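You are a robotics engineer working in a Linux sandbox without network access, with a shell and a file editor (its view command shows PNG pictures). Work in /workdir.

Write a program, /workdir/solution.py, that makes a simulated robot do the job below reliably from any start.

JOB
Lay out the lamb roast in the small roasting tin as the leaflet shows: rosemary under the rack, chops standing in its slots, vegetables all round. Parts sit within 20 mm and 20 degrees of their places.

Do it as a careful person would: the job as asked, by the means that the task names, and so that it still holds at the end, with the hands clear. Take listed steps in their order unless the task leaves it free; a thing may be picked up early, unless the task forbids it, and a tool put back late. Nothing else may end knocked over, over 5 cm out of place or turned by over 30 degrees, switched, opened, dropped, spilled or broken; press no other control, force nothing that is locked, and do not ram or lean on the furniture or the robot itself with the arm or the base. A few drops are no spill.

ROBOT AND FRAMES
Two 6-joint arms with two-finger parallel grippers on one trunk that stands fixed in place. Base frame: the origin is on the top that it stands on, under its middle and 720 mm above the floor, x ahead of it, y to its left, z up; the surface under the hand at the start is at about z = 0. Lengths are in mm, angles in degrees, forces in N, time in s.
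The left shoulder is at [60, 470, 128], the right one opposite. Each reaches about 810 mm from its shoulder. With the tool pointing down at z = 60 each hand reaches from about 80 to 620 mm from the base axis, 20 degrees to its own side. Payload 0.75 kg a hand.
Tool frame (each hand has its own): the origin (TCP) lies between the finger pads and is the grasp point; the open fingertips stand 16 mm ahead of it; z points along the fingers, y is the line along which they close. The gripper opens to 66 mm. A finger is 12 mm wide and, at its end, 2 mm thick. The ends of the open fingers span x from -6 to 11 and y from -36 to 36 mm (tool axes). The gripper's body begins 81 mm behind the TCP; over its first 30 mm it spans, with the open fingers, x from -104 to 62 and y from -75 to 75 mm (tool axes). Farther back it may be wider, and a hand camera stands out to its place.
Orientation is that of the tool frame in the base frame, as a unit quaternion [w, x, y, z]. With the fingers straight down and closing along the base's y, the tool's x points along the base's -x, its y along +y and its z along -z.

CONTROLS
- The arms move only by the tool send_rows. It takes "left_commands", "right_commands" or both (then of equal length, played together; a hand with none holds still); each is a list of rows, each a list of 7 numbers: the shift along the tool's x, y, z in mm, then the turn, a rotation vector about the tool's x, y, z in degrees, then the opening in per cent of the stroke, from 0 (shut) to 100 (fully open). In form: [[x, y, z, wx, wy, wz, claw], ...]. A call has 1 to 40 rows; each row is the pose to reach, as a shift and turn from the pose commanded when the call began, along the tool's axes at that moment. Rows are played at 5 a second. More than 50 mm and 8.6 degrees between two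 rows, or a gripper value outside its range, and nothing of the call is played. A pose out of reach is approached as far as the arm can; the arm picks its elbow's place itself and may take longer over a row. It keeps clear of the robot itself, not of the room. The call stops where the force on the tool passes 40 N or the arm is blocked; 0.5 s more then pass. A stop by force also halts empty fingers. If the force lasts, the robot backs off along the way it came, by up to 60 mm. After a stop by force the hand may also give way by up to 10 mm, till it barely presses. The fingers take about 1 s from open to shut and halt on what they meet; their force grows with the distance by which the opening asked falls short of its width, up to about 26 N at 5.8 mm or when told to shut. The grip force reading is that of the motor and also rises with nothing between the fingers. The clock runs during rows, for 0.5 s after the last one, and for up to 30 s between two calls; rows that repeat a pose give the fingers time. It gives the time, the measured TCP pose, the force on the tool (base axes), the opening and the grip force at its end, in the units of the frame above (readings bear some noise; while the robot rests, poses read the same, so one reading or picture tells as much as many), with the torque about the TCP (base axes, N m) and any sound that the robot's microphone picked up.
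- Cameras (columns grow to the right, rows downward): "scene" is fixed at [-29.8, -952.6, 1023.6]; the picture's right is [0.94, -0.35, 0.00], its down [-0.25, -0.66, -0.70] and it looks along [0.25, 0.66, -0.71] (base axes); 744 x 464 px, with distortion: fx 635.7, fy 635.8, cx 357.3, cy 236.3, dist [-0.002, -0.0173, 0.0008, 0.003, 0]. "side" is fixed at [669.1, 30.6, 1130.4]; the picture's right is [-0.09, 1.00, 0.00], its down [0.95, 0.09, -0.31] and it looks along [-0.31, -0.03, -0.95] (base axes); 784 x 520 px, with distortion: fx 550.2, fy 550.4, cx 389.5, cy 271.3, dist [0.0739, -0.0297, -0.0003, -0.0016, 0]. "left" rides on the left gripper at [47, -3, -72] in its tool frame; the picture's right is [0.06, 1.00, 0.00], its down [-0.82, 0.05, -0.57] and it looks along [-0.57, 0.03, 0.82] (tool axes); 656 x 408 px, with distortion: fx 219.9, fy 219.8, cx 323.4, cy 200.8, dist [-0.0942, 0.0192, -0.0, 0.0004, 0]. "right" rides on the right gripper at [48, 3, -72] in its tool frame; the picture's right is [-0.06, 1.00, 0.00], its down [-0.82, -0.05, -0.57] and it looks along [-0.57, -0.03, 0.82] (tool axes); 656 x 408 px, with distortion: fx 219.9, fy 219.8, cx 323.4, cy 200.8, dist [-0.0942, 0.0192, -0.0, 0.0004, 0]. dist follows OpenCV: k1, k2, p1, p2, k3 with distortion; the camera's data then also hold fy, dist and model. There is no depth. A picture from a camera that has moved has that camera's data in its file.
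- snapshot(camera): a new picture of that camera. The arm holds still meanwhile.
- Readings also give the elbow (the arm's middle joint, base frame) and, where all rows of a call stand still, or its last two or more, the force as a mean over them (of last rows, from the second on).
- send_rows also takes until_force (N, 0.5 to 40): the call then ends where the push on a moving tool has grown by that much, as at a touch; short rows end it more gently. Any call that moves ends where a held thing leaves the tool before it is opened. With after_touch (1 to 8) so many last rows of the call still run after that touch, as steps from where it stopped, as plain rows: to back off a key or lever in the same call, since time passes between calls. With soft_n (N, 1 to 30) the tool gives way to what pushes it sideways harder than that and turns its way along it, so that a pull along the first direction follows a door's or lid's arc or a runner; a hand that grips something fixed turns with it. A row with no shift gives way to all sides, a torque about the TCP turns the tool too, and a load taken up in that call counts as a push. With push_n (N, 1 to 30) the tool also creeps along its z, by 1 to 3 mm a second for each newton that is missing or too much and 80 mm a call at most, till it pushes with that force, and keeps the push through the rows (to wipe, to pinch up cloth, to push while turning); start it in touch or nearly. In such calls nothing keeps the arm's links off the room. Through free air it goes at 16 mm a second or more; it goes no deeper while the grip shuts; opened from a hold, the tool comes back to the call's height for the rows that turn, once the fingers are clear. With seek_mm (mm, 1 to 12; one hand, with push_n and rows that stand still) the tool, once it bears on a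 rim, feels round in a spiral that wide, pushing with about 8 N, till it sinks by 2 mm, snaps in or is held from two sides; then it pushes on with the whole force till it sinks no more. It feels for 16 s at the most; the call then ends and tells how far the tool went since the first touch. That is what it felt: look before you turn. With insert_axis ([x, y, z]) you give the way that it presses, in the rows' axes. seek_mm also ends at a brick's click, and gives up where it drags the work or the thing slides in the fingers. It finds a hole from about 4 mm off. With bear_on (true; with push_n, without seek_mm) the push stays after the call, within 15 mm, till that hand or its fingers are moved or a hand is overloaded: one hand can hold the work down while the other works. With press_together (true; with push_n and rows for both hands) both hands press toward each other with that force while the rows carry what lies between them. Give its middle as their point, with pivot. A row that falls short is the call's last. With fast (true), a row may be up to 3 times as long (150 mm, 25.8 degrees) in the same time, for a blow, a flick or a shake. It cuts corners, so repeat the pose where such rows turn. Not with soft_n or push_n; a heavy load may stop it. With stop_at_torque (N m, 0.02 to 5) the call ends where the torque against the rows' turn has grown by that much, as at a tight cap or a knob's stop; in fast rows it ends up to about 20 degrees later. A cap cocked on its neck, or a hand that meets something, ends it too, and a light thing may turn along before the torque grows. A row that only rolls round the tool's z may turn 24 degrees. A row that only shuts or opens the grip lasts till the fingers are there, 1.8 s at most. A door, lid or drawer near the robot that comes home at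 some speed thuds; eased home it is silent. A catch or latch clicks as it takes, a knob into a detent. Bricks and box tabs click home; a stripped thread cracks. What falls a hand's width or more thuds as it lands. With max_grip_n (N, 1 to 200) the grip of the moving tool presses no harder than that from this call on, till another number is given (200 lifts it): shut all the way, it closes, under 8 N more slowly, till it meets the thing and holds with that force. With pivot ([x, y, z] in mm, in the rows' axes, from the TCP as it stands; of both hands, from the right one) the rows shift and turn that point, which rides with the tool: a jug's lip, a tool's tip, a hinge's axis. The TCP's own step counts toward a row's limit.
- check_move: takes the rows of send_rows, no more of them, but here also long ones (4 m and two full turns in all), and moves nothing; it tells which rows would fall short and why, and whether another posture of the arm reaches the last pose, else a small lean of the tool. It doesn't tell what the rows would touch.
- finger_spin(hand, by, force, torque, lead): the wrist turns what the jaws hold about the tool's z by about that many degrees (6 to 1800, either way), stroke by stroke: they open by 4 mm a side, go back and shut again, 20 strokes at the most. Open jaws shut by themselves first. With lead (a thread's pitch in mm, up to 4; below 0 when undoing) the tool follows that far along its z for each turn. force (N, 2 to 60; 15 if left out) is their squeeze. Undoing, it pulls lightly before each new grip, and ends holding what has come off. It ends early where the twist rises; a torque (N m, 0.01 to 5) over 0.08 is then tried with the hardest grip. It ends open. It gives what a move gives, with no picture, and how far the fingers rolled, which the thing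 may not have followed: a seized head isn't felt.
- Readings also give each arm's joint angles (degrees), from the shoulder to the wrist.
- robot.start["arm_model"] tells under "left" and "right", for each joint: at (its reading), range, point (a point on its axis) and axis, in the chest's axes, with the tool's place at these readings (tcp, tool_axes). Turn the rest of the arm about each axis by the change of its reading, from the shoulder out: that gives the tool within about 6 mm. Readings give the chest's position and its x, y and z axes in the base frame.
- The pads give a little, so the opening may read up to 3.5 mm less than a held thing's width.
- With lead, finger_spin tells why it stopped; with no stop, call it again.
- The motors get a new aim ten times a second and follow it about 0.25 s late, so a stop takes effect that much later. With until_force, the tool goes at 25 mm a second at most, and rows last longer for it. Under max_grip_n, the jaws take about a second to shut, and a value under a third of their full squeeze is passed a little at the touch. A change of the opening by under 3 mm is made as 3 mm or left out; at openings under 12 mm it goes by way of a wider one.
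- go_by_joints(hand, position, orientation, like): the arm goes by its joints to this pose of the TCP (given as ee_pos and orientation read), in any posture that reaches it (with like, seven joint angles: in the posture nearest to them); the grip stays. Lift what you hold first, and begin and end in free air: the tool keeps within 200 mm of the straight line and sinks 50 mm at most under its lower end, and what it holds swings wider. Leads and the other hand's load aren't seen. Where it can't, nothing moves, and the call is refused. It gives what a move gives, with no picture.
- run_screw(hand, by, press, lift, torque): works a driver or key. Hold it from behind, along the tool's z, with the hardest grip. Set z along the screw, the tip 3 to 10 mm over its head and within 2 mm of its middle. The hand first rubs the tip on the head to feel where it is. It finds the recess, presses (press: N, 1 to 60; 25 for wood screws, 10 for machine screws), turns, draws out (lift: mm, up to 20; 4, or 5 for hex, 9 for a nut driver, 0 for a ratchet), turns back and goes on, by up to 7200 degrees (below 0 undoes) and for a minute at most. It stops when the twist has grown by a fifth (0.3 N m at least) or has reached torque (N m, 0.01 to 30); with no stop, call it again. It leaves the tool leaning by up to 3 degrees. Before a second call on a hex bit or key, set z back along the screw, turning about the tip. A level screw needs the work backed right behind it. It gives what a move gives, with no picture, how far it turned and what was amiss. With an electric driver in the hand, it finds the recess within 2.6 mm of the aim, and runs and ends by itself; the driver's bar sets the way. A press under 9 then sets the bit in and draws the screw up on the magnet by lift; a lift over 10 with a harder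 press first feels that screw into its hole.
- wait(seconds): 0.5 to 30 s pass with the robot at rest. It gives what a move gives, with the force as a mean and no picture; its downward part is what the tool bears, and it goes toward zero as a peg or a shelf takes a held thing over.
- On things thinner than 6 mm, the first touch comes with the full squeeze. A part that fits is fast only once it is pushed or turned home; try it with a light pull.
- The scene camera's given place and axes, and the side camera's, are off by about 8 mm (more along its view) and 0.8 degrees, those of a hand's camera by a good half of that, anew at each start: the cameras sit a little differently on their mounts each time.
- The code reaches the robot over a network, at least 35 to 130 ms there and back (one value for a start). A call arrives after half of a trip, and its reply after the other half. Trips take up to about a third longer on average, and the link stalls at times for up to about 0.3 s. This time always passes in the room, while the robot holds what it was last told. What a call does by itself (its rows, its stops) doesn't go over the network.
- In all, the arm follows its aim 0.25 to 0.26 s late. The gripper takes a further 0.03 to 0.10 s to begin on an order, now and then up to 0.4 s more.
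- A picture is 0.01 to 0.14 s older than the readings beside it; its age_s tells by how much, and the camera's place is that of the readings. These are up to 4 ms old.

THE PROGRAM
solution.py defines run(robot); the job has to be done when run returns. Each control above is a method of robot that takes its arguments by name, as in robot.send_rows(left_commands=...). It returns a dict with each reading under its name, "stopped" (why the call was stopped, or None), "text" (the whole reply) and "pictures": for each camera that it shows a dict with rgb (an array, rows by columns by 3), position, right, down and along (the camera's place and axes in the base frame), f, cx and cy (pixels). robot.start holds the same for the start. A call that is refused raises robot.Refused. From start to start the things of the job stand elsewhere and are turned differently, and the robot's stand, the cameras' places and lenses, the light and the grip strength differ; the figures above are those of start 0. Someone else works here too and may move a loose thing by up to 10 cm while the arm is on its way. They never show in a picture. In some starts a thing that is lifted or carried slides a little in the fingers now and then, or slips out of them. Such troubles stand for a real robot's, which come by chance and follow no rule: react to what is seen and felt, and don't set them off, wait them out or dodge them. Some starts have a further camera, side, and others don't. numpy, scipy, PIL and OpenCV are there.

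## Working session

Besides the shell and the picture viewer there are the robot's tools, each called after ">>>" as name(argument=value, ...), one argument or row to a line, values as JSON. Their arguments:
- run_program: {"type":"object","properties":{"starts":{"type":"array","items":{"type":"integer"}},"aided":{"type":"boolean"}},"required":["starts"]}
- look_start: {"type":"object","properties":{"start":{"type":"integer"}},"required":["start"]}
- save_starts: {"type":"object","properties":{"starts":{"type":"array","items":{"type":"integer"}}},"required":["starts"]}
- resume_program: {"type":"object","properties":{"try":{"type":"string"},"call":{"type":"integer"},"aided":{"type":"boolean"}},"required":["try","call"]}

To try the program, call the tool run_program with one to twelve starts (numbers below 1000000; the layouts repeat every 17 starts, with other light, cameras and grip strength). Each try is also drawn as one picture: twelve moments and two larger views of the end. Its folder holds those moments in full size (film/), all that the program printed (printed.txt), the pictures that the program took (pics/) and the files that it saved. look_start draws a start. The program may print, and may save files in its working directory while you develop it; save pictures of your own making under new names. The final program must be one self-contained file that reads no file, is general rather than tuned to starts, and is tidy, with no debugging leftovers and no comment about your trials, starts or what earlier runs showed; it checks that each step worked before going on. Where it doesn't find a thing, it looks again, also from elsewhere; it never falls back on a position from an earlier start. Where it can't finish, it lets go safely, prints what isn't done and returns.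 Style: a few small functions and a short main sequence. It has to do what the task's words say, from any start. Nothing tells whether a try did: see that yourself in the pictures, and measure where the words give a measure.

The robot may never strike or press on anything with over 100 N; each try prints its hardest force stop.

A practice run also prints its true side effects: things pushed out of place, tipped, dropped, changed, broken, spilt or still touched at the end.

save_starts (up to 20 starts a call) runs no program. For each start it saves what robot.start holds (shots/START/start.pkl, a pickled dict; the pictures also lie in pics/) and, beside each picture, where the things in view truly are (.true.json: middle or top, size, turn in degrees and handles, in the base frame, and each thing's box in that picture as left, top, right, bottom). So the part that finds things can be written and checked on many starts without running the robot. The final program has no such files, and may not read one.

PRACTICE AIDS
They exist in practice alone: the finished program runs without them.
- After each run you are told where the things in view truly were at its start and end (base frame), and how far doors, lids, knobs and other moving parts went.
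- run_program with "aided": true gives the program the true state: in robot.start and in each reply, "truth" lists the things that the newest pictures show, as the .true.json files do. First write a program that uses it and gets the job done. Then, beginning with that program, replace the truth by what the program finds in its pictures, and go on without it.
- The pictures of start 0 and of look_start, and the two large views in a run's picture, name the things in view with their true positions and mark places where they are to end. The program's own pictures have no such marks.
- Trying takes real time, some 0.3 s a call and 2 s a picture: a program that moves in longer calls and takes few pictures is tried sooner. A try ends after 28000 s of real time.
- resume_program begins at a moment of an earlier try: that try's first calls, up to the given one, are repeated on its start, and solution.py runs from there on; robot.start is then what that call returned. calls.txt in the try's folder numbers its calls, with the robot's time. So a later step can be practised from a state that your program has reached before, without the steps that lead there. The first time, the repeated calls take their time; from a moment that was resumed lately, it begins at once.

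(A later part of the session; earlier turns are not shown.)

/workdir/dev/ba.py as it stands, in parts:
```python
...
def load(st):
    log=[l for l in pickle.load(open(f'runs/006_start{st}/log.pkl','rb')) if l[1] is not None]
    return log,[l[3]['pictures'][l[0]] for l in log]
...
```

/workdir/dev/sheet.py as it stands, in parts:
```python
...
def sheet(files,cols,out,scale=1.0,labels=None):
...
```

View /workdir/view/a.png

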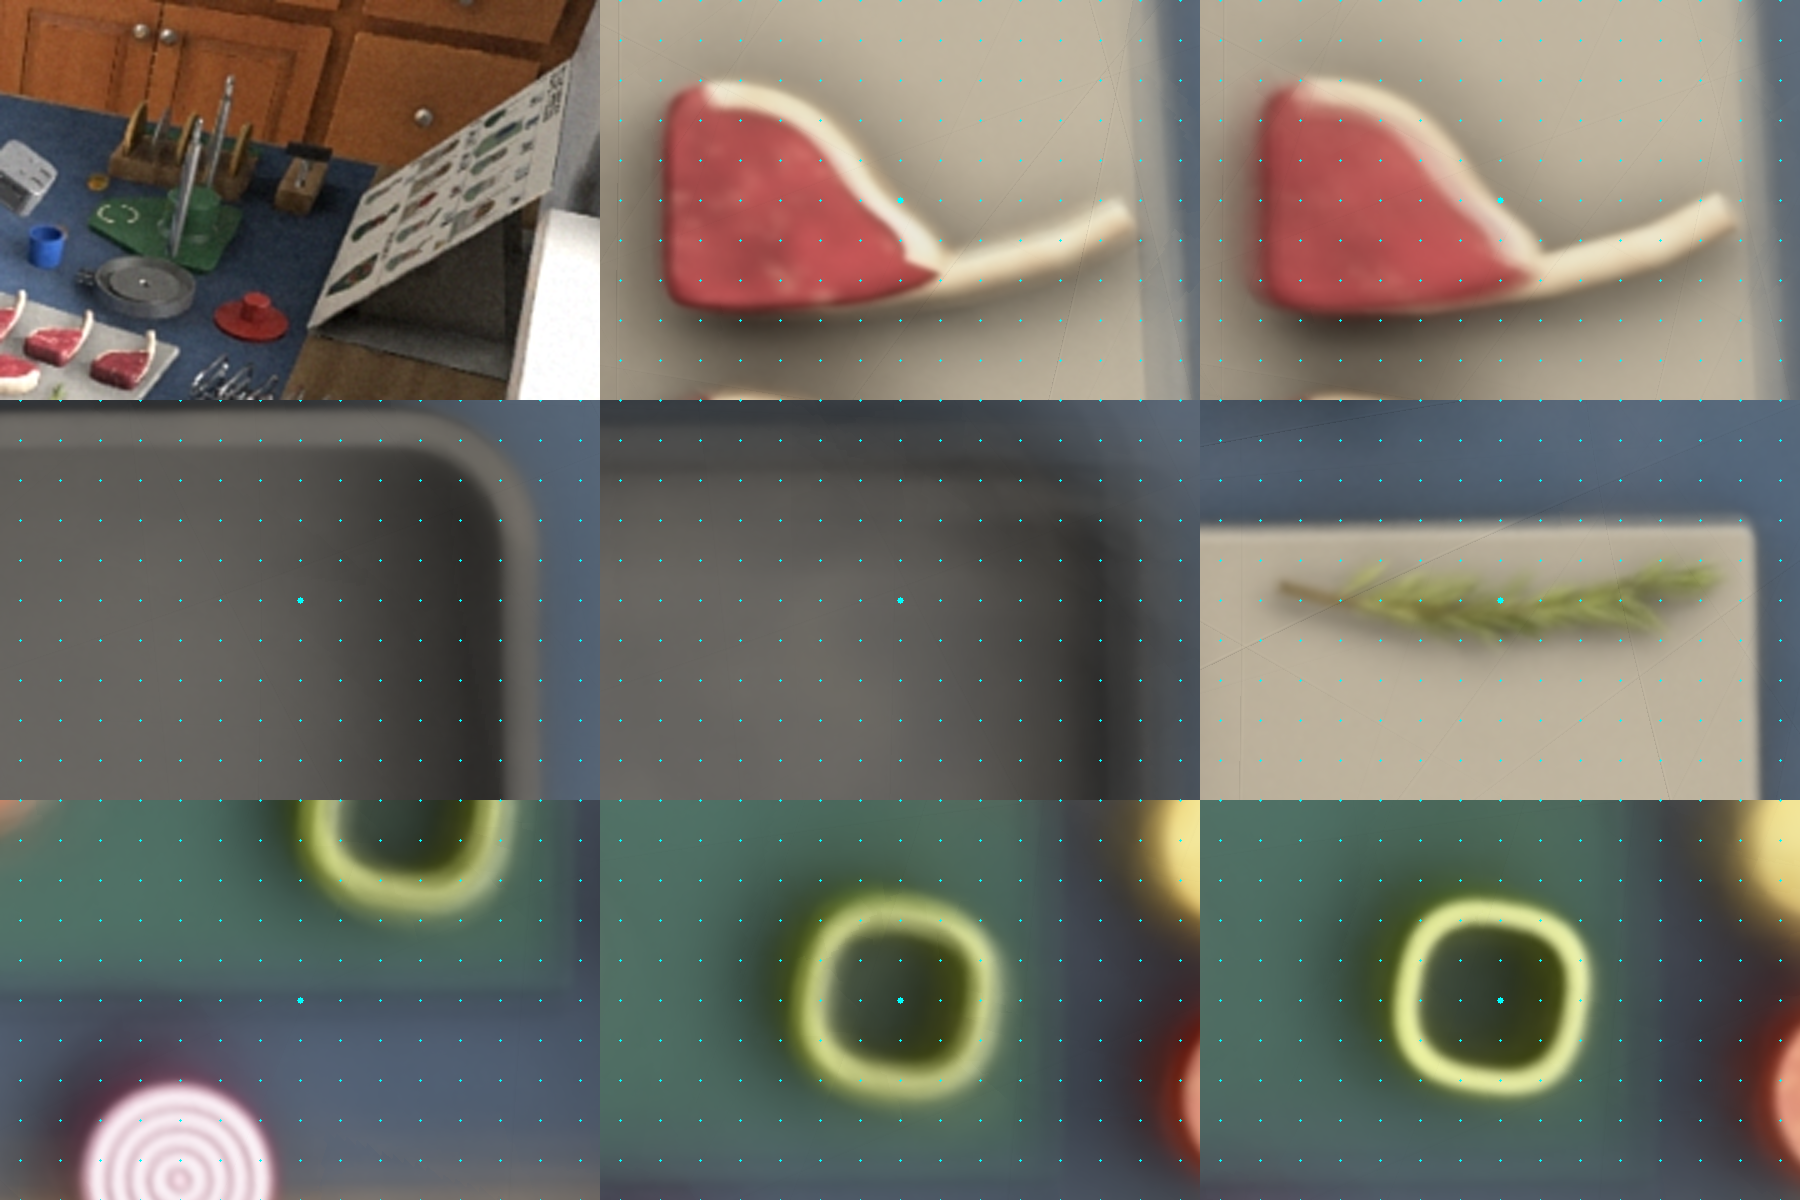

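```bash
cd /workdir; ls; ls dev runs; wc -l dev/*.py solution.py
```

```text
dev
pics
runs
shots
solution.py
start0
view
dev:
ba.py
ba2.py
ba3.py
ba4.py
cam.py
data.py
dev
free0.pkl
free12.pkl
free9.pkl
hand.py
kin.py
leaf.py
leaf_ims.pkl
model0.pkl
model12.pkl
model9.pkl
probe_head.py
runs
sheet.py
tracks.py
tracks0.pkl
tracks12.pkl
tracks9.pkl

runs:
002_start1
003_start0
004_start0
005_start2
006_start0
006_start12
006_start9
007_start9
   51 dev/ba.py
   35 dev/ba2.py
   27 dev/ba3.py
   25 dev/ba4.py
   17 dev/cam.py
   20 dev/data.py
   20 dev/hand.py
   27 dev/kin.py
   19 dev/leaf.py
   38 dev/probe_head.py
   12 dev/sheet.py
   55 dev/tracks.py
   90 solution.py
  436 total
```

```bash
cd /workdir/dev; cat kin.py probe_head.py cam.py sheet.py
```

```text
import numpy as np
from scipy.spatial.transform import Rotation as Rot
def quat(q): return Rot.from_quat([q[1],q[2],q[3],q[0]]).as_matrix()
def rx(a): return Rot.from_euler('x',a,degrees=True).as_matrix()
def ry(a): return Rot.from_euler('y',a,degrees=True).as_matrix()
def rz(a): return Rot.from_euler('z',a,degrees=True).as_matrix()
DOWN=np.diag([-1.,1,-1])
SH={'left':np.array([60,470,128.]),'right':np.array([60,-470,128.])}
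SG={'left':-1,'right':1}
UP=np.hypot(300,60);BEND=np.degrees(np.arctan2(60,300));FORE=300;HAND=199.7
def ori(yaw=0,pitch=0,roll=0,spin=0):
    return rz(yaw)@ry(-pitch)@rx(roll)@DOWN@rz(spin)
def fk(side,q):
    s=SG[side];q1,q2,_,q4,q5,q6,q7=q
    A=rz(s*q1);e=SH[side]+A@ry(q2+BEND)@[0,0,UP]
    B=A@ry(q2+q4);w=e+B@[0,0,FORE];R=B@rz(s*q5)@ry(q6)@rz(s*q7)
    return w+R[:,2]*HAND,R,e,w
def ik(side,p,R,flip=False):
    s=SG[side];w=np.array(p,float)-R[:,2]*HAND-SH[side];d=np.linalg.norm(w)
    if d>UP+FORE: return None
    phi=np.degrees(np.arctan2(w[1],w[0]));el=np.degrees(np.arctan2(np.hypot(w[0],w[1]),w[2]))
    a=np.degrees(np.arccos((UP**2+d*d-FORE**2)/(2*UP*d)));b=180-np.degrees(np.arccos((UP**2+FORE**2-d*d)/(2*UP*FORE)))
    q2=el-a-BEND;q4=b+BEND
    M=(rz(phi)@ry(q2+q4)).T@R
    q6=np.degrees(np.arccos(np.clip(M[2,2],-1,1)));q5=np.degrees(np.arctan2(M[1,2],M[0,2]));q7=np.degrees(np.arctan2(M[2,1],-M[2,0]))
    if flip: q6=-q6;q5=(q5+360)%360-180;q7=(q7+360)%360-180
    return np.array([s*phi,q2,0,q4,s*q5,q6,s*q7])
import pickle,time
np.set_printoptions(precision=1,suppress=True,linewidth=200)
class Arm:
    def __init__(s,robot,side):
        s.r=robot;s.side=side;st=robot.start
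        s.p=np.array(st[side+'_ee_pos'],float);s.R=quat(st[side+'_orientation']);s.claw=100
    def go(s,p,R,claw=None,step=40,n=None,**kw):
        claw=s.claw if claw is None else claw
        d=s.R.T@(np.array(p,float)-s.p);w=Rot.from_matrix(s.R.T@R).as_rotvec(degrees=True)
        n=n or int(max(1,np.ceil(np.linalg.norm(d)/step),np.ceil(np.linalg.norm(w)/8)))
        rows=[[*map(float,d*k/n),*map(float,w*k/n),claw] for k in range(1,n+1)]
        t=time.time()
        out=s.r.send_rows(**{s.side+'_commands':rows},**kw)
        s.p=np.array(p,float);s.R=R;s.claw=claw
        e=Rot.from_matrix(quat(out[s.side+'_orientation'])@R.T).as_rotvec(degrees=True)
        print(s.side,np.round(p),'err',np.round(np.array(out[s.side+'_ee_pos'])-p,1),np.round(e,1),'F',out[s.side+'_force'],'gap',out[s.side+'_finger_gap'],out['stopped'],out['clock'],round(time.time()-t,2))
        s.out=out
        return out
    def path(s,poses,claw=None,**kw):
        claw=s.claw if claw is None else claw
        for i in range(0,len(poses),40):
            ch=poses[i:i+40]
            rows=[[*map(float,s.R.T@(p-s.p)),*map(float,Rot.from_matrix(s.R.T@R).as_rotvec(degrees=True)),claw] for p,R in ch]
            s.out=s.r.send_rows(**{s.side+'_commands':rows},**kw)
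            s.p,s.R=ch[-1]
        s.claw=claw;out=s.out
        e=Rot.from_matrix(quat(out[s.side+'_orientation'])@s.R.T).as_rotvec(degrees=True)
        print(s.side,np.round(s.p),'err',np.round(np.array(out[s.side+'_ee_pos'])-s.p,1),np.round(e,1),'F',out[s.side+'_force'],'gap',out[s.side+'_finger_gap'],out['stopped'],out['clock'])
        return out
    def goq(s,q,**kw):
        q0=ik(s.side,s.p,s.R)
        return s.path(jpath(s.side,q0,q),**kw)
def jpath(side,q0,q1):
    n=1
    while True:
        P=[fk(side,q0+(q1-q0)*k/n)[:2] for k in range(n+1)]
        if all(np.linalg.norm(a[0]-b[0])<42 and np.degrees(Rot.from_matrix(a[1].T@b[1]).magnitude())<8.2 for a,b in zip(P,P[1:])): return P[1:]
        n+=1+n//6
import numpy as np, cv2
def camM(c): 
    M=np.array([c['right'],c['down'],c['along']],float);u,_,v=np.linalg.svd(M);return u@v
def pix(c,q):
    z=np.maximum(q[...,2],1e-3);x=q[...,0]/z;y=q[...,1]/z;k1,k2,p1,p2,k3=c['dist'];r=np.minimum(x*x+y*y,9);g=1+k1*r+k2*r*r
    return np.stack([c['f']*(x*g+2*p1*x*y+p2*(r+2*x*x))+c['cx'],c['fy']*(y*g+p1*(r+2*y*y)+2*p2*x*y)+c['cy']],-1)
def proj(c,P): return pix(c,(P-c['position'])@camM(c).T)
def norm(c,uv):
    K=np.array([[c['f'],0,c['cx']],[0,c['fy'],c['cy']],[0,0,1]])
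    n=cv2.undistortPointsIter(np.asarray(uv,float).reshape(-1,1,2),K,np.array(c['dist'],float),None,None,(3,40,1e-9))[:,0]
    return np.c_[n,np.ones(len(n))]
def onplane(c,uv,z):
    d=norm(c,uv)@camM(c);return c['position']+d*((z-c['position'][2])/d[:,2])[:,None]
def fingermask():
    m=np.full((408,656),255,'u1')
    cv2.fillPoly(m,[np.array([[0,180],[130,165],[250,135],[268,175],[190,408],[0,408]]),np.array([[656,180],[530,165],[395,135],[378,175],[455,408],[656,408]])],0)
    return m
import cv2,sys,numpy as np
def sheet(files,cols,out,scale=1.0,labels=None):
    ims=[cv2.imread(f) if isinstance(f,str) else f for f in files]
    ims=[cv2.resize(i,None,fx=scale,fy=scale,interpolation=cv2.INTER_AREA if scale<1 else cv2.INTER_CUBIC) for i in ims]
    h=max(i.shape[0] for i in ims);w=max(i.shape[1] for i in ims)
    rows=(len(ims)+cols-1)//cols
    S=np.zeros((rows*h,cols*w,3),np.uint8)
    for k,i in enumerate(ims):
        i=i.copy()
        if labels: cv2.putText(i,str(labels[k]),(4,16),0,0.55,(0,255,255),2)
        S[k//cols*h:k//cols*h+i.shape[0],k%cols*w:k%cols*w+i.shape[1]]=i
    cv2.imwrite(out,S)
```

```bash
cd /workdir/dev; cat tracks.py ba.py ba2.py ba4.py data.py hand.py; cat ../solution.py | tail -30
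```

```text
import sys,pickle; sys.path.insert(0,'dev')
from cam import *
from scipy.spatial import cKDTree
def feats(c):
    g=cv2.cvtColor(c['rgb'],cv2.COLOR_RGB2GRAY);g=cv2.createCLAHE(2.0,(4,4)).apply(g)
    sift=cv2.SIFT_create(1200,contrastThreshold=0.02,enable_precise_upscale=True);fm=fingermask();out=[]
    for O,A,B,ar,br in ((np.array([0,0,15.]),np.array([0,1,0.]),np.array([1,0,0.]),(-800,800),(0,640)),(np.array([595,0,0.]),np.array([0,-1,0.]),np.array([-.643,0,-.766]),(-330,330),(-300,0))):
        s=1.0
        a,b=np.meshgrid(np.arange(*ar,s),np.arange(*br,s));P=O+a[...,None]*A+b[...,None]*B
        q=(P-c['position'])@camM(c).T;uv=pix(c,q).astype('f4');d=np.linalg.norm(q,axis=-1)
        n=np.cross(A,B);h=abs((c['position']-O)@n)
        ok=(cv2.remap(fm,uv[...,0],uv[...,1],cv2.INTER_NEAREST)>0)&(q[...,2]>.4*d)&(h/d>.42)&(d<620)
        im=cv2.remap(g,uv[...,0],uv[...,1],cv2.INTER_CUBIC,borderMode=cv2.BORDER_REPLICATE)
        ok=cv2.erode(ok.astype('u1'),np.ones((11,11)))
        if ok.sum()<500: continue
        x,y,w,hh=cv2.boundingRect(ok)
        k,de=sift.detectAndCompute(im[y:y+hh,x:x+w],ok[y:y+hh,x:x+w])
        if not k: continue
        keep=np.array([kk.size<22 for kk in k]);pt=np.array([kk.pt for kk in k])[keep]+[x,y];de=de[keep]
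        W=O+(pt[:,:1]*s+ar[0])*A+(pt[:,1:]*s+br[0])*B
        out.append((W,proj(c,W),np.sqrt(de/de.sum(1,keepdims=True))))
    return [np.concatenate(x) for x in zip(*out)]
for st in sys.argv[1:]:
    log=[l for l in pickle.load(open(f'runs/006_start{st}/log.pkl','rb')) if l[1] is not None]
    C=[l[3]['pictures'][l[0]] for l in log];F=[feats(c) for c in C];N=[norm(c,f[1]) for c,f in zip(C,F)]
    pairs=[]
    for i in range(len(C)):
        for j in range(i):
            if len(F[i][0])<8 or len(F[j][0])<8: continue
            D=2-2*F[i][2]@F[j][2].T;far=np.linalg.norm(F[i][0][:,None]-F[j][0][None],axis=-1)>90;D[far]=2
            b=D.argmin(1);s2=np.partition(D,1,axis=1)[:,:2];ok=(s2[:,0]<.6*s2[:,1])&(s2[:,0]<.22)&(D.argmin(0)[b]==np.arange(len(b)))
            a=np.nonzero(ok)[0];b=b[ok]
            if len(a)<7: continue
            M,inl=cv2.estimateAffine2D(F[i][0][a,:2].copy(),F[j][0][b,:2].copy(),ransacReprojThreshold=10)
            if M is None: continue
            inl=inl[:,0]>0
            if inl.sum()>=6: pairs.append((i,j,a[inl],b[inl]))
    par={}
    def root(x):
        while par.setdefault(x,x)!=x: par[x]=par[par[x]];x=par[x]
        return x
    for i,j,a,b in pairs:
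        for x,y in zip(a,b): par[root((i,x))]=root((j,y))
    T={}
    for x in list(par): T.setdefault(root(x),[]).append(x)
    obs=[];P=[]
    for t in T.values():
        if len(t)<3 or len({v for v,_ in t})<.8*len(t): continue
        seen=set()
        for v,k in t:
            if v in seen: continue
            seen.add(v);obs.append((v,len(P),*N[v][k][:2]))
        P.append(np.median([F[v][0][k] for v,k in t],0))
    obs=np.array(obs);print(st,len(pairs),len(P),len(obs),np.bincount(obs[:,0].astype(int),minlength=90))
    pickle.dump((obs,np.array(P)),open(f'dev/tracks{st}.pkl','wb'))
import sys,pickle; sys.path.insert(0,'dev')
from cam import *
from kin import *
import scipy.sparse as sp, scipy.linalg as sl
np.set_printoptions(precision=2,suppress=True,linewidth=200)
def skew(v):
    S=np.zeros(v.shape+(3,));S[...,0,1]=-v[...,2];S[...,0,2]=v[...,1];S[...,1,0]=v[...,2];S[...,1,2]=-v[...,0];S[...,2,0]=-v[...,1];S[...,2,1]=v[...,0];return S
def load(st):
    log=[l for l in pickle.load(open(f'runs/006_start{st}/log.pkl','rb')) if l[1] is not None]
    return log,[l[3]['pictures'][l[0]] for l in log]
def bundle(posefn,x0,sig,obs,P,iters=25,jac=None,scale0=15):
    v=obs[:,0].astype(int);k=obs[:,1].astype(int);x=x0.copy();P=P.copy();P0=P.copy()
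    for it in range(iters):
        T,M=posefn(x)
        if jac is None:
            G=[]
            for i in range(len(x)):
                y=x.copy();y[i]+=1e-3*sig[i];T2,M2=posefn(y)
                G.append(np.c_[T2-T,Rot.from_matrix(M2.transpose(0,2,1)@M).as_rotvec()].ravel()/(1e-3*sig[i]))
            G=np.array(G).T
        else: G=jac
        d=P[k]-T[v];q=np.einsum('nij,nj->ni',M[v],d);z=np.maximum(q[:,2],20);r=(q[:,:2]/z[:,None]-obs[:,2:])
        wf=220/(1+.25*(obs[:,2:]**2).sum(1))
        e=np.linalg.norm(r,axis=1)*wf;s=max(.7,scale0*.7**it);w=wf/np.sqrt(1+(e/s)**2)/max(.5,s/2)
        D=np.zeros((len(v),2,3));D[:,0,0]=D[:,1,1]=1/z;D[:,:,2]=-q[:,:2]/z[:,None]**2
        Jp=D@M[v]*w[:,None,None];Jc=np.concatenate([-Jp,Jp@skew(d)],2);r=(r*w[:,None]).ravel();n=len(v)
        A=sp.bsr_matrix((Jc,v,np.arange(n+1)),shape=(2*n,6*len(T))).tocsr();B=sp.bsr_matrix((Jp,k,np.arange(n+1)),shape=(2*n,3*len(P))).tocsr()
        V=np.zeros((len(P),3,3));np.add.at(V,k,Jp.transpose(0,2,1)@Jp);V+=np.eye(3)/60**2
        Vi=sp.bsr_matrix((np.linalg.inv(V),np.arange(len(P)),np.arange(len(P)+1))).tocsr();W=A.T@B
        gp=B.T@r+(P-P0).ravel()/60**2*0
        S=(A.T@A-W@Vi@W.T).toarray();g=A.T@r-W@(Vi@gp)
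        H=G.T@S@G+np.diag(1/sig**2);dx=-np.linalg.solve(H,G.T@g+(x-x0*0)/sig**2)
        x+=dx;P-=(Vi@(gp+W.T@(G@dx))).reshape(-1,3)
    return x,P,e,H,S
if __name__=='__main__':
  for st in sys.argv[1:]:
    log,C=load(st);obs,P=pickle.load(open(f'dev/tracks{st}.pkl','rb'))
    T0=np.array([c['position'] for c in C]);M0=np.array([camM(c) for c in C])
    def posefn(x):
        x=x.reshape(-1,6);return T0+x[:,:3],M0@Rot.from_rotvec(-x[:,3:]).as_matrix()
    x,P,e,H,S=bundle(posefn,np.zeros(540),np.tile([8,8,8,.06,.06,.06],90),obs,P,jac=np.eye(540))
    print(st,'median px',np.median(e),(e<1.5).mean())
    T,M=posefn(x);pickle.dump((T,M,P,e,S),open(f'dev/free{st}.pkl','wb'))
    for side,rg in (('left',range(45)),('right',range(45,90))):
        E=[]
        for i in rg:
            R=quat(log[i][2][side+'_orientation']);dR=Rot.from_rotvec(x.reshape(-1,6)[i,3:]).as_matrix()
            tcp=np.array(log[i][2][side+'_ee_pos']);tt=T[i]+dR@(tcp-T0[i])
            E.append(np.r_[R.T@(tt-tcp),np.degrees(R.T@x.reshape(-1,6)[i,3:])])
        E=np.array(E);print(side,'tool-frame err median',np.median(E,0),'mad',1.48*np.median(abs(E-np.median(E,0)),0))
        if st==sys.argv[1] and side=='left': print(np.c_[E,[log[i][2][side+'_joint angles'] for i in rg]][:16])
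from ba import *
def Rv(a): return Rot.from_rotvec(a).as_matrix()
def chain(side,Q):
    "axes and points of six joints, tcp, R for many postures"
    s=SG[side];q=np.radians(Q);n=len(Q);Z=np.array([0,0,1.]);Y=np.array([0,1.,0])
    A=Rv(s*q[:,:1]*Z);e=SH[side]+A@Rv((q[:,1:2]+np.radians(BEND))*Y)@[0,0,UP];B=A@Rv((q[:,1:2]+q[:,3:4])*Y);w=e+B@[0,0,FORE]
    Cc=B@Rv(s*q[:,4:5]*Z);R=Cc@Rv(q[:,5:6]*Y)@Rv(s*q[:,6:7]*Z);p=w+R[:,:,2]*HAND;o=np.tile(SH[side],(n,1))
    ax=np.stack([np.tile(s*Z,(n,1)),A[:,:,1],A[:,:,1],s*B[:,:,2],Cc[:,:,1],s*R[:,:,2]],1);pt=np.stack([o,o,e,w,w,w],1)
    return ax,pt,p,R,e,w
def torque(side,Q):
    ax,pt,p,R,e,w=chain(side,Q);o=pt[:,0]
    masses=[(.8,(o+e)/2,2),(.7,(e+w)/2,3),(.9,w+R[:,:,2]*80,6)];tau=np.zeros((len(Q),6))
    for m,c,k in masses: tau[:,:k]+=(np.cross(c[:,None]-pt[:,:k],[0,0,-9.81e-3*m])*ax[:,:k]).sum(-1)
    return tau
if __name__=='__main__':
 for st in sys.argv[1:]:
  log,C=load(st);obs,P=pickle.load(open(f'dev/tracks{st}.pkl','rb'));Tf,Mf,P,e,S=pickle.load(open(f'dev/free{st}.pkl','rb'))
  obs=obs[e<1.5]
  T0=np.array([c['position'] for c in C]);M0=np.array([camM(c) for c in C]);D={}
  for side,rg in (('left',range(45)),('right',range(45,90))):
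    Q=np.array([log[i][2][side+'_joint angles'] for i in rg]);Qc=np.array([log[i][1] for i in rg]);dq=np.diff(Qc,axis=0,prepend=Qc[:1])[:,[0,1,3,4,5,6]]
    D[side]=(np.array(rg),Q,torque(side,Q),np.sign(dq),chain(side,Q))
  for name,use in (('offs',(1,0,0,0,0)),('offs+flex',(1,1,0,0,0)),('+lash dir',(1,1,1,0,0)),('+lash tau',(1,1,1,1,0)),('+baserot',(1,1,1,1,1))):
    sig=np.concatenate([[3]*6,[5]*3,[.5]*3,[.5 if use[1] else 1e-5]*6,[.3 if use[2] else 1e-5]*6,[.3 if use[3] else 1e-5]*6,[3 if use[4] else 1e-5]*3,[5 if use[4] else 1e-5]*3]*2).astype(float)
    def posefn(x):
        T=T0.copy();M=M0.copy()
        for y,side in zip(x.reshape(2,-1),D):
            rg,Q,tau,sg,ch=D[side];Q2=Q.copy();Q2[:,[0,1,3,4,5,6]]+=y[:6]+tau*y[12:18]+sg*y[18:24]+np.tanh(tau/.05)*y[24:30]
            c2=chain(side,Q2);R0=ch[3];R1=Rv(np.radians(y[30:33]))@c2[3];dR=R1@Rv(np.radians(y[9:12]))@R0.transpose(0,2,1)
            T[rg]=c2[2]+y[33:36]+np.einsum('nij,nj->ni',R1,np.einsum('nji,nj->ni',R0,T0[rg]-ch[2])+y[6:9]);M[rg]=M0[rg]@dR.transpose(0,2,1)
        return T,M
    x,P2,e2,H,_=bundle(posefn,np.zeros(len(sig)),sig,obs,P,iters=16)
    print(st,name,'px',np.median(e2).round(2),np.percentile(e2,90).round(2))
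    if name in('offs+flex','+baserot'):
        for y in x.reshape(2,-1): print('   off',y[:6],'cam',y[6:12],'flex',y[12:18],'\n      dir',y[18:24],'tau',y[24:30],'base',y[30:])
from ba2 import *
for st in sys.argv[1:]:
  log,C=load(st);obs,P=pickle.load(open(f'dev/tracks{st}.pkl','rb'));Tf,Mf,P,e,S=pickle.load(open(f'dev/free{st}.pkl','rb'))
  obs=obs[e<1.5];print(st,'free',np.median(e[e<1.5]).round(3))
  T0=np.array([c['position'] for c in C]);M0=np.array([camM(c) for c in C]);D={}
  for side,rg in (('left',range(45)),('right',range(45,90))):
    Q=np.array([log[i][2][side+'_joint angles'] for i in rg]);D[side]=(np.array(rg),Q,torque(side,Q),chain(side,Q))
    R=np.array([quat(log[i][2][side+'_orientation']) for i in rg]);p=np.array([log[i][2][side+'_ee_pos'] for i in rg])
    loc=np.einsum('nji,nj->ni',R,T0[rg]-p);print(side,'cam in tool',loc.mean(0),loc.std(0),'fk-read',(D[side][3][2]-p).std(0),'age',np.mean([C[i]['age_s'] for i in rg]))
  sig=np.concatenate([[3]*6,[5]*3,[.5]*3,[.15]*270]*2).astype(float)
  def posefn(x):
        T=T0.copy();M=M0.copy()
        for y,side in zip(x.reshape(2,-1),D):
            rg,Q,tau,ch=D[side];Q2=Q.copy();J=[0,1,3,4,5,6]
            Q2[:,J]+=y[:6]+y[12:].reshape(45,6)
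            c2=chain(side,Q2);R0=ch[3];R1=c2[3];dR=R1@Rv(np.radians(y[9:12]))@R0.transpose(0,2,1)
            T[rg]=c2[2]+np.einsum('nij,nj->ni',R1,np.einsum('nji,nj->ni',R0,T0[rg]-ch[2])+y[6:9]);M[rg]=M0[rg]@dR.transpose(0,2,1)
        return T,M
  x,P2,e2,H,_=bundle(posefn,np.zeros(len(sig)),sig,obs,P,iters=14)
  print('px',np.median(e2).round(3))
  pickle.dump((*posefn(x),P2,x),open(f'dev/model{st}.pkl','wb'))
  for y,side in zip(x.reshape(2,-1),D):
    r=y[12:].reshape(45,6);print(side,y[:12],'resid std',r.std(0))
    rg=D[side][0];Qc=np.array([log[i][1] for i in rg]);dq=np.diff(Qc,axis=0,prepend=Qc[:1])[:,[0,1,3,4,5,6]]
    print('  corr dir',np.array([np.corrcoef(r[:,j],np.sign(dq[:,j]))[0,1] for j in range(6)]),'tau',np.array([np.corrcoef(r[:,j],D[side][2][:,j])[0,1] for j in range(1,5)]))
from ba import *
from sheet import sheet
def views(st):
    log,C=load(st);T,M,P,x=pickle.load(open(f'dev/model{st}.pkl','rb'))
    V=[dict(c,position=t,right=m[0],down=m[1],along=m[2],side=l[0]) for c,t,m,l in zip(C,T,M,log)]
    truth={(t['name'],tuple(t['centre'])):t for l in log for t in l[3]['truth']}
    return V,list(truth.values())
FM=fingermask()
def warp(c,P):
    q=(P-c['position'])@camM(c).T;uv=pix(c,q).astype('f4');d=np.linalg.norm(q,axis=-1)
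    ok=(cv2.remap(FM,uv[...,0],uv[...,1],cv2.INTER_NEAREST)>0)&(q[...,2]>.4*d)
    return cv2.remap(c['rgb'],uv[...,0],uv[...,1],cv2.INTER_CUBIC),ok,d
def grid(c,yaw,hx,hy,s,z):
    a,b=np.meshgrid(np.arange(-hx,hx,s),np.arange(hy,-hy,-s));R=rz(yaw)
    return np.array([c[0],c[1],z])+a[...,None]*R[:,0]+b[...,None]*R[:,1]
def fuse(V,P,pw=6):
    A=np.zeros(P.shape);W=np.zeros(P.shape[:2])+1e-30
    for c in V:
        im,ok,d=warp(c,P);w=ok*((c['position'][2]-P[...,2])/d/d*200)**pw;A+=im*w[...,None];W+=w
    return (A/W[...,None]).astype('u1')
from data import *
x=pickle.load(open('dev/model9.pkl','rb'))[3].reshape(2,-1)[:,:12];X=dict(left=x[0],right=x[1])
def true(side,o):
    q=np.array(o[side+'_joint angles']);q[[0,1,3,4,5,6]]+=X[side][:6];return fk(side,q)[:2]
def cam(side,o,c):
    p0,R0=fk(side,o[side+'_joint angles'])[:2];p,R=true(side,o);y=X[side]
    M=camM(c)@R0@Rot.from_rotvec(np.radians(y[9:])).as_matrix().T@R.T
    return dict(c,position=p+R@(R0.T@(c['position']-p0)+y[6:9]),right=M[0],down=M[1],along=M[2])
if __name__=='__main__':
  log=pickle.load(open('runs/007_start9/log.pkl','rb'));ims=[]
  for k in (0,1,2,3,4,5):
    o,s,_=log[k];c=cam('right',o,s['pictures']['right']);p,R=true('left',o)
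    d=R.T@(c['position']-p);ax=1 if abs(d[0])>abs(d[1]) else 0;print(k,d,o['left_finger_gap'])
    s_=.4;a,b=np.meshgrid(np.arange(-120,120,s_),np.arange(-200,30,s_))
    im=warp(c,p+a[...,None]*R[:,ax]+b[...,None]*R[:,2])[0][...,::-1]
    im=np.ascontiguousarray(((im/255.)**.6*255).astype('u1'))
    for u in range(-120,120,10):
        for v in range(-200,30,10): cv2.circle(im,(int((u+120)/s_),int((v+200)/s_)),3 if u==v==0 else 1,(0,255,255) if u%50==0 and v%50==0 else (255,0,255),-1)
    ims.append(im)
  sheet(ims,3,'../view/a.png',1,['0','1','2','3','4','5'])
    n=1
    while True:
        P=[fk(side,q0+(q1-q0)*k/n)[:2] for k in range(n+1)]
        if all(np.linalg.norm(a[0]-b[0])<42 and np.degrees(Rot.from_matrix(a[1].T@b[1]).magnitude())<8.2 for a,b in zip(P,P[1:])): return P[1:]
        n+=1+n//6
def run(robot):
    import io,contextlib
    L=Arm(robot,'left');R=Arm(robot,'right');log=[]
    with contextlib.redirect_stdout(io.StringIO()):
        R.goq(ik('right',[300,-330,320],ori()))
        L.goq(ik('left',[280,110,200],ori()))
        R.goq(ik('right',[280,-140,270],ori(90,60)))
        for claw in (100,15):
          for spin in (0,90,180,270):
            L.goq(ik('left',[280,110,200],ori(0,0,0,spin-90)) ,claw=claw);L.go(L.p,L.R,n=3)
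            o=robot.snapshot(camera='right');log.append((L.out,o,robot.snapshot(camera='left') if spin==0 else None))
        R.goq(ik('right',[300,-330,320],ori()))
        L.goq(ik('left',[280,110,200],ori()))
    for tgt,Rt in (([90,0,200],ori()),([150,0,110],ori(0,60)),([60,60,300],ori()),([130,30,100],ori())):
        d=L.R.T@(np.array(tgt)-L.p);w=Rot.from_matrix(L.R.T@Rt).as_rotvec(degrees=True)
        o=robot.check_move(left_commands=[[*map(float,d*k/10),*map(float,w*k/10),100] for k in range(1,11)]);print(tgt,o['text'][:500])
    L.go([280,60,90],ori(),claw=0)
    o=L.go([280,60,0],ori(),until_force=6);print(o['text'][:250])
    o=robot.send_rows(left_commands=[[0,0,0,0,0,0,0]]*3);print(o['left_ee_pos'],o['left_force'])
    o=robot.send_rows(left_commands=[[0,0,-40,0,0,0,0]]*3);print(o['left_ee_pos'],o['left_force'])
    o=robot.send_rows(left_commands=[[0,0,20,0,0,0,0]]*3);print(o['left_ee_pos'],o['left_force'])
    for k in range(12):
        o=robot.send_rows(left_commands=[[0,0,2.5,0,0,0,0]]*2);print(o['left_ee_pos'],o['left_force'])
    robot.send_rows(left_commands=[[0,0,-40,0,0,0,0]])
    pickle.dump(log,open('log.pkl','wb'))
```

View /workdir/start0/pics/000_scene.png

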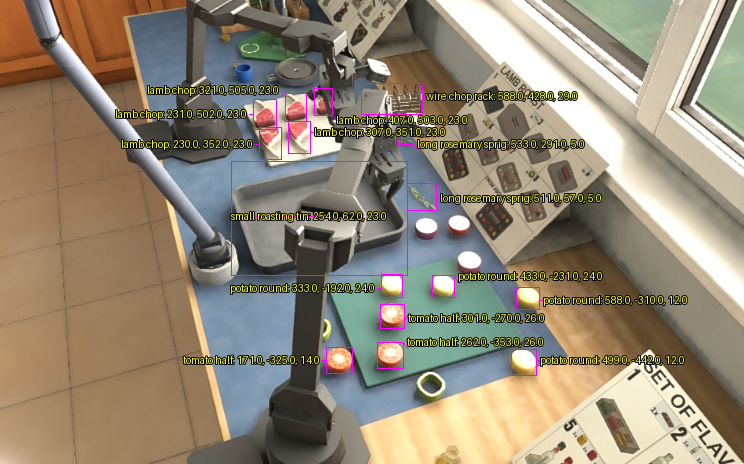

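View /workdir/start0/pics/000_side.png

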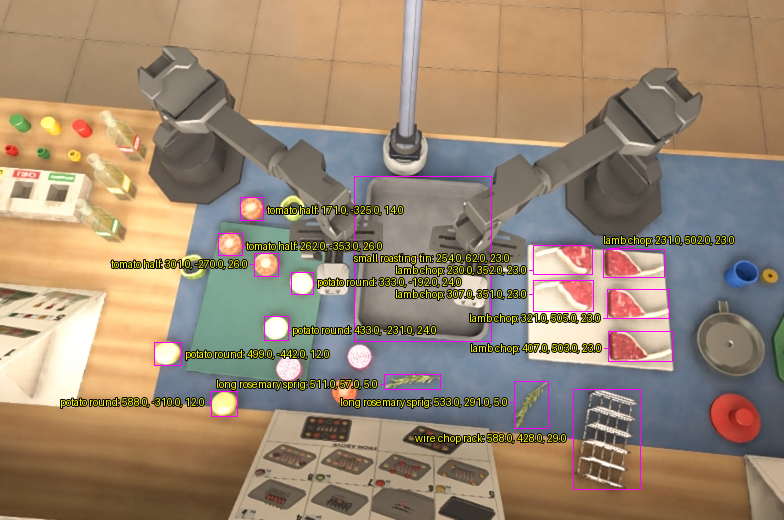

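```bash
cd /workdir/dev; python -c "
import pickle
s=pickle.load(open('../shots/0/start.pkl','rb'))
print(s.keys())
for side in ('left','right'):
  m=s['arm_model'][side]
  print(m if not isinstance(m,dict) else {k:v for k,v in m.items()})
print({k:v for k,v in s['pictures']['left'].items() if k!='rgb'})
log=pickle.load(open('runs/007_start9/log.pkl','rb'))
import cv2
from sheet import sheet
sheet([l[2]['pictures']['left']['rgb'][...,::-1] for l in log if l[2]],2,'../view/a.png')
print(log[0][0]['text']);print(log[0][0].keys())
"
```

```text
dict_keys(['stopped', 'text', 'clock', 'left_ee_pos', 'left_orientation', 'left_force', 'left_ft_torque', 'left_finger_gap', 'left_grasp_force', 'left_joint angles', 'left_elbow', 'right_ee_pos', 'right_orientation', 'right_force', 'right_ft_torque', 'right_finger_gap', 'right_grasp_force', 'right_joint angles', 'right_elbow', 'chest position', 'chest axes', 'pictures', 'arm_model'])
{'at': [51.42, 13.18, 0.0, 75.57, 0.02, 92.27, 51.06], 'range': [[-175.0, 175.0], [-104.0, 70.0], [0.0, 0.0], [2.0, 178.0], [-175.0, 175.0], [-105.0, 126.0], [-175.0, 175.0]], 'point': [[60.0, 470.0, -48.0], [60.0, 470.0, 0.0], [60.0, 470.0, 0.0], [138.8, 371.2, 278.6], [263.5, 214.9, 282.9], [325.8, 136.7, 285.1], [324.7, 138.2, 180.4]], 'axis': [[0.0, 0.0, -1.0], [0.7818, 0.6236, 0.0], [0.0, 0.0, 0.0], [0.7818, 0.6236, 0.0], [-0.6234, 0.7816, -0.0219], [0.7818, 0.6236, -0.0003], [0.0114, -0.0137, 0.9998]], 'slides': [False, False, False, False, False, False, False], 'tcp': [323.6, 139.5, 85.4], 'tool_axes': [[-0.9999, 0.0054, 0.0107], [0.0056, 0.9999, 0.0136], [-0.0106, 0.0137, -0.9999]]}
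{'at': [52.95, 21.33, 0.0, 63.52, 0.0, 96.08, 52.68], 'range': [[-175.0, 175.0], [-104.0, 70.0], [0.0, 0.0], [2.0, 178.0], [-175.0, 175.0], [-105.0, 126.0], [-175.0, 175.0]], 'point': [[60.0, -470.0, -48.0], [60.0, -470.0, 0.0], [60.0, -470.0, 0.0], [159.2, -338.7, 257.8], [279.2, -179.7, 275.8], [339.2, -100.2, 284.8], [338.2, -101.5, 180.1]], 'axis': [[0.0, 0.0, 1.0], [-0.7981, 0.6025, 0.0], [0.0, 0.0, 0.0], [-0.7981, 0.6025, 0.0], [0.6001, 0.7949, 0.0898], [-0.7981, 0.6025, 0.0001], [-0.0098, -0.0128, -0.9999]], 'slides': [False, False, False, False, False, False, False], 'tcp': [337.3, -102.8, 85.1], 'tool_axes': [[-1.0, -0.0039, 0.009], [-0.004, 0.9999, -0.0128], [-0.009, -0.0128, -0.9999]]}
{'position': array([277.1, 135.7, 285.1]), 'right': array([-0.054 ,  0.9984,  0.0143]), 'down': array([0.8226, 0.0364, 0.5675]), 'along': array([ 0.5661,  0.0424, -0.8233]), 'f': 219.9, 'cx': 323.4, 'cy': 200.8, 'fy': 219.8, 'dist': array([-0.0942,  0.0192, -0.    ,  0.0004,  0.    ]), 'model': 'radial', 'age_s': 0.051}
clock: 12.1
left_ee_pos: [280.4, 109.1, 195.3]
left_orientation: [0.001, -0.706, 0.708, 0.006]
left_force: [4.4, -5.9, 0.8]
left_mean force: [3.93, -6.18, 1.03]
left_ft_torque: [0.1, 0.13, 0.0]
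left_finger_gap: 66.0
left_grasp_force: 0.1
left_joint angles: [58.5, 13.0, 0.0, 79.3, 0.1, 88.3, 148.3]
left_elbow: [126.0, 363.0, 407.1]
right_ee_pos: [280.4, -141.6, 268.7]
right_orientation: [0.351, -0.611, 0.615, 0.353]
right_force: [5.5, 2.5, 1.2]
right_mean force: [5.34, 2.53, 1.52]
right_ft_torque: [-0.12, 0.07, 0.19]
right_finger_gap: 66.0
right_grasp_force: 0.1
right_joint angles: [35.3, -15.5, 0.0, 117.8, 61.2, 53.5, -82.3]
right_elbow: [41.1, -483.1, 433.0]
left joints allow a turn about the tool's z of: [320.0, -20.0]
chest position: [-0.1, 0.1, 127.9]
chest axes: [[1.0, 0.0, 0.0], [0.0, 1.0, 0.0], [0.0, 0.0, 1.0]]
dict_keys(['stopped', 'text', 'clock', 'left_ee_pos', 'left_orientation', 'left_force', 'left_mean force', 'left_ft_torque', 'left_finger_gap', 'left_grasp_force', 'left_joint angles', 'left_elbow', 'right_ee_pos', 'right_orientation', 'right_force', 'right_mean force', 'right_ft_torque', 'right_finger_gap', 'right_grasp_force', 'right_joint angles', 'right_elbow', "left joints allow a turn about the tool's z of", 'chest position', 'chest axes', 'pictures'])
```

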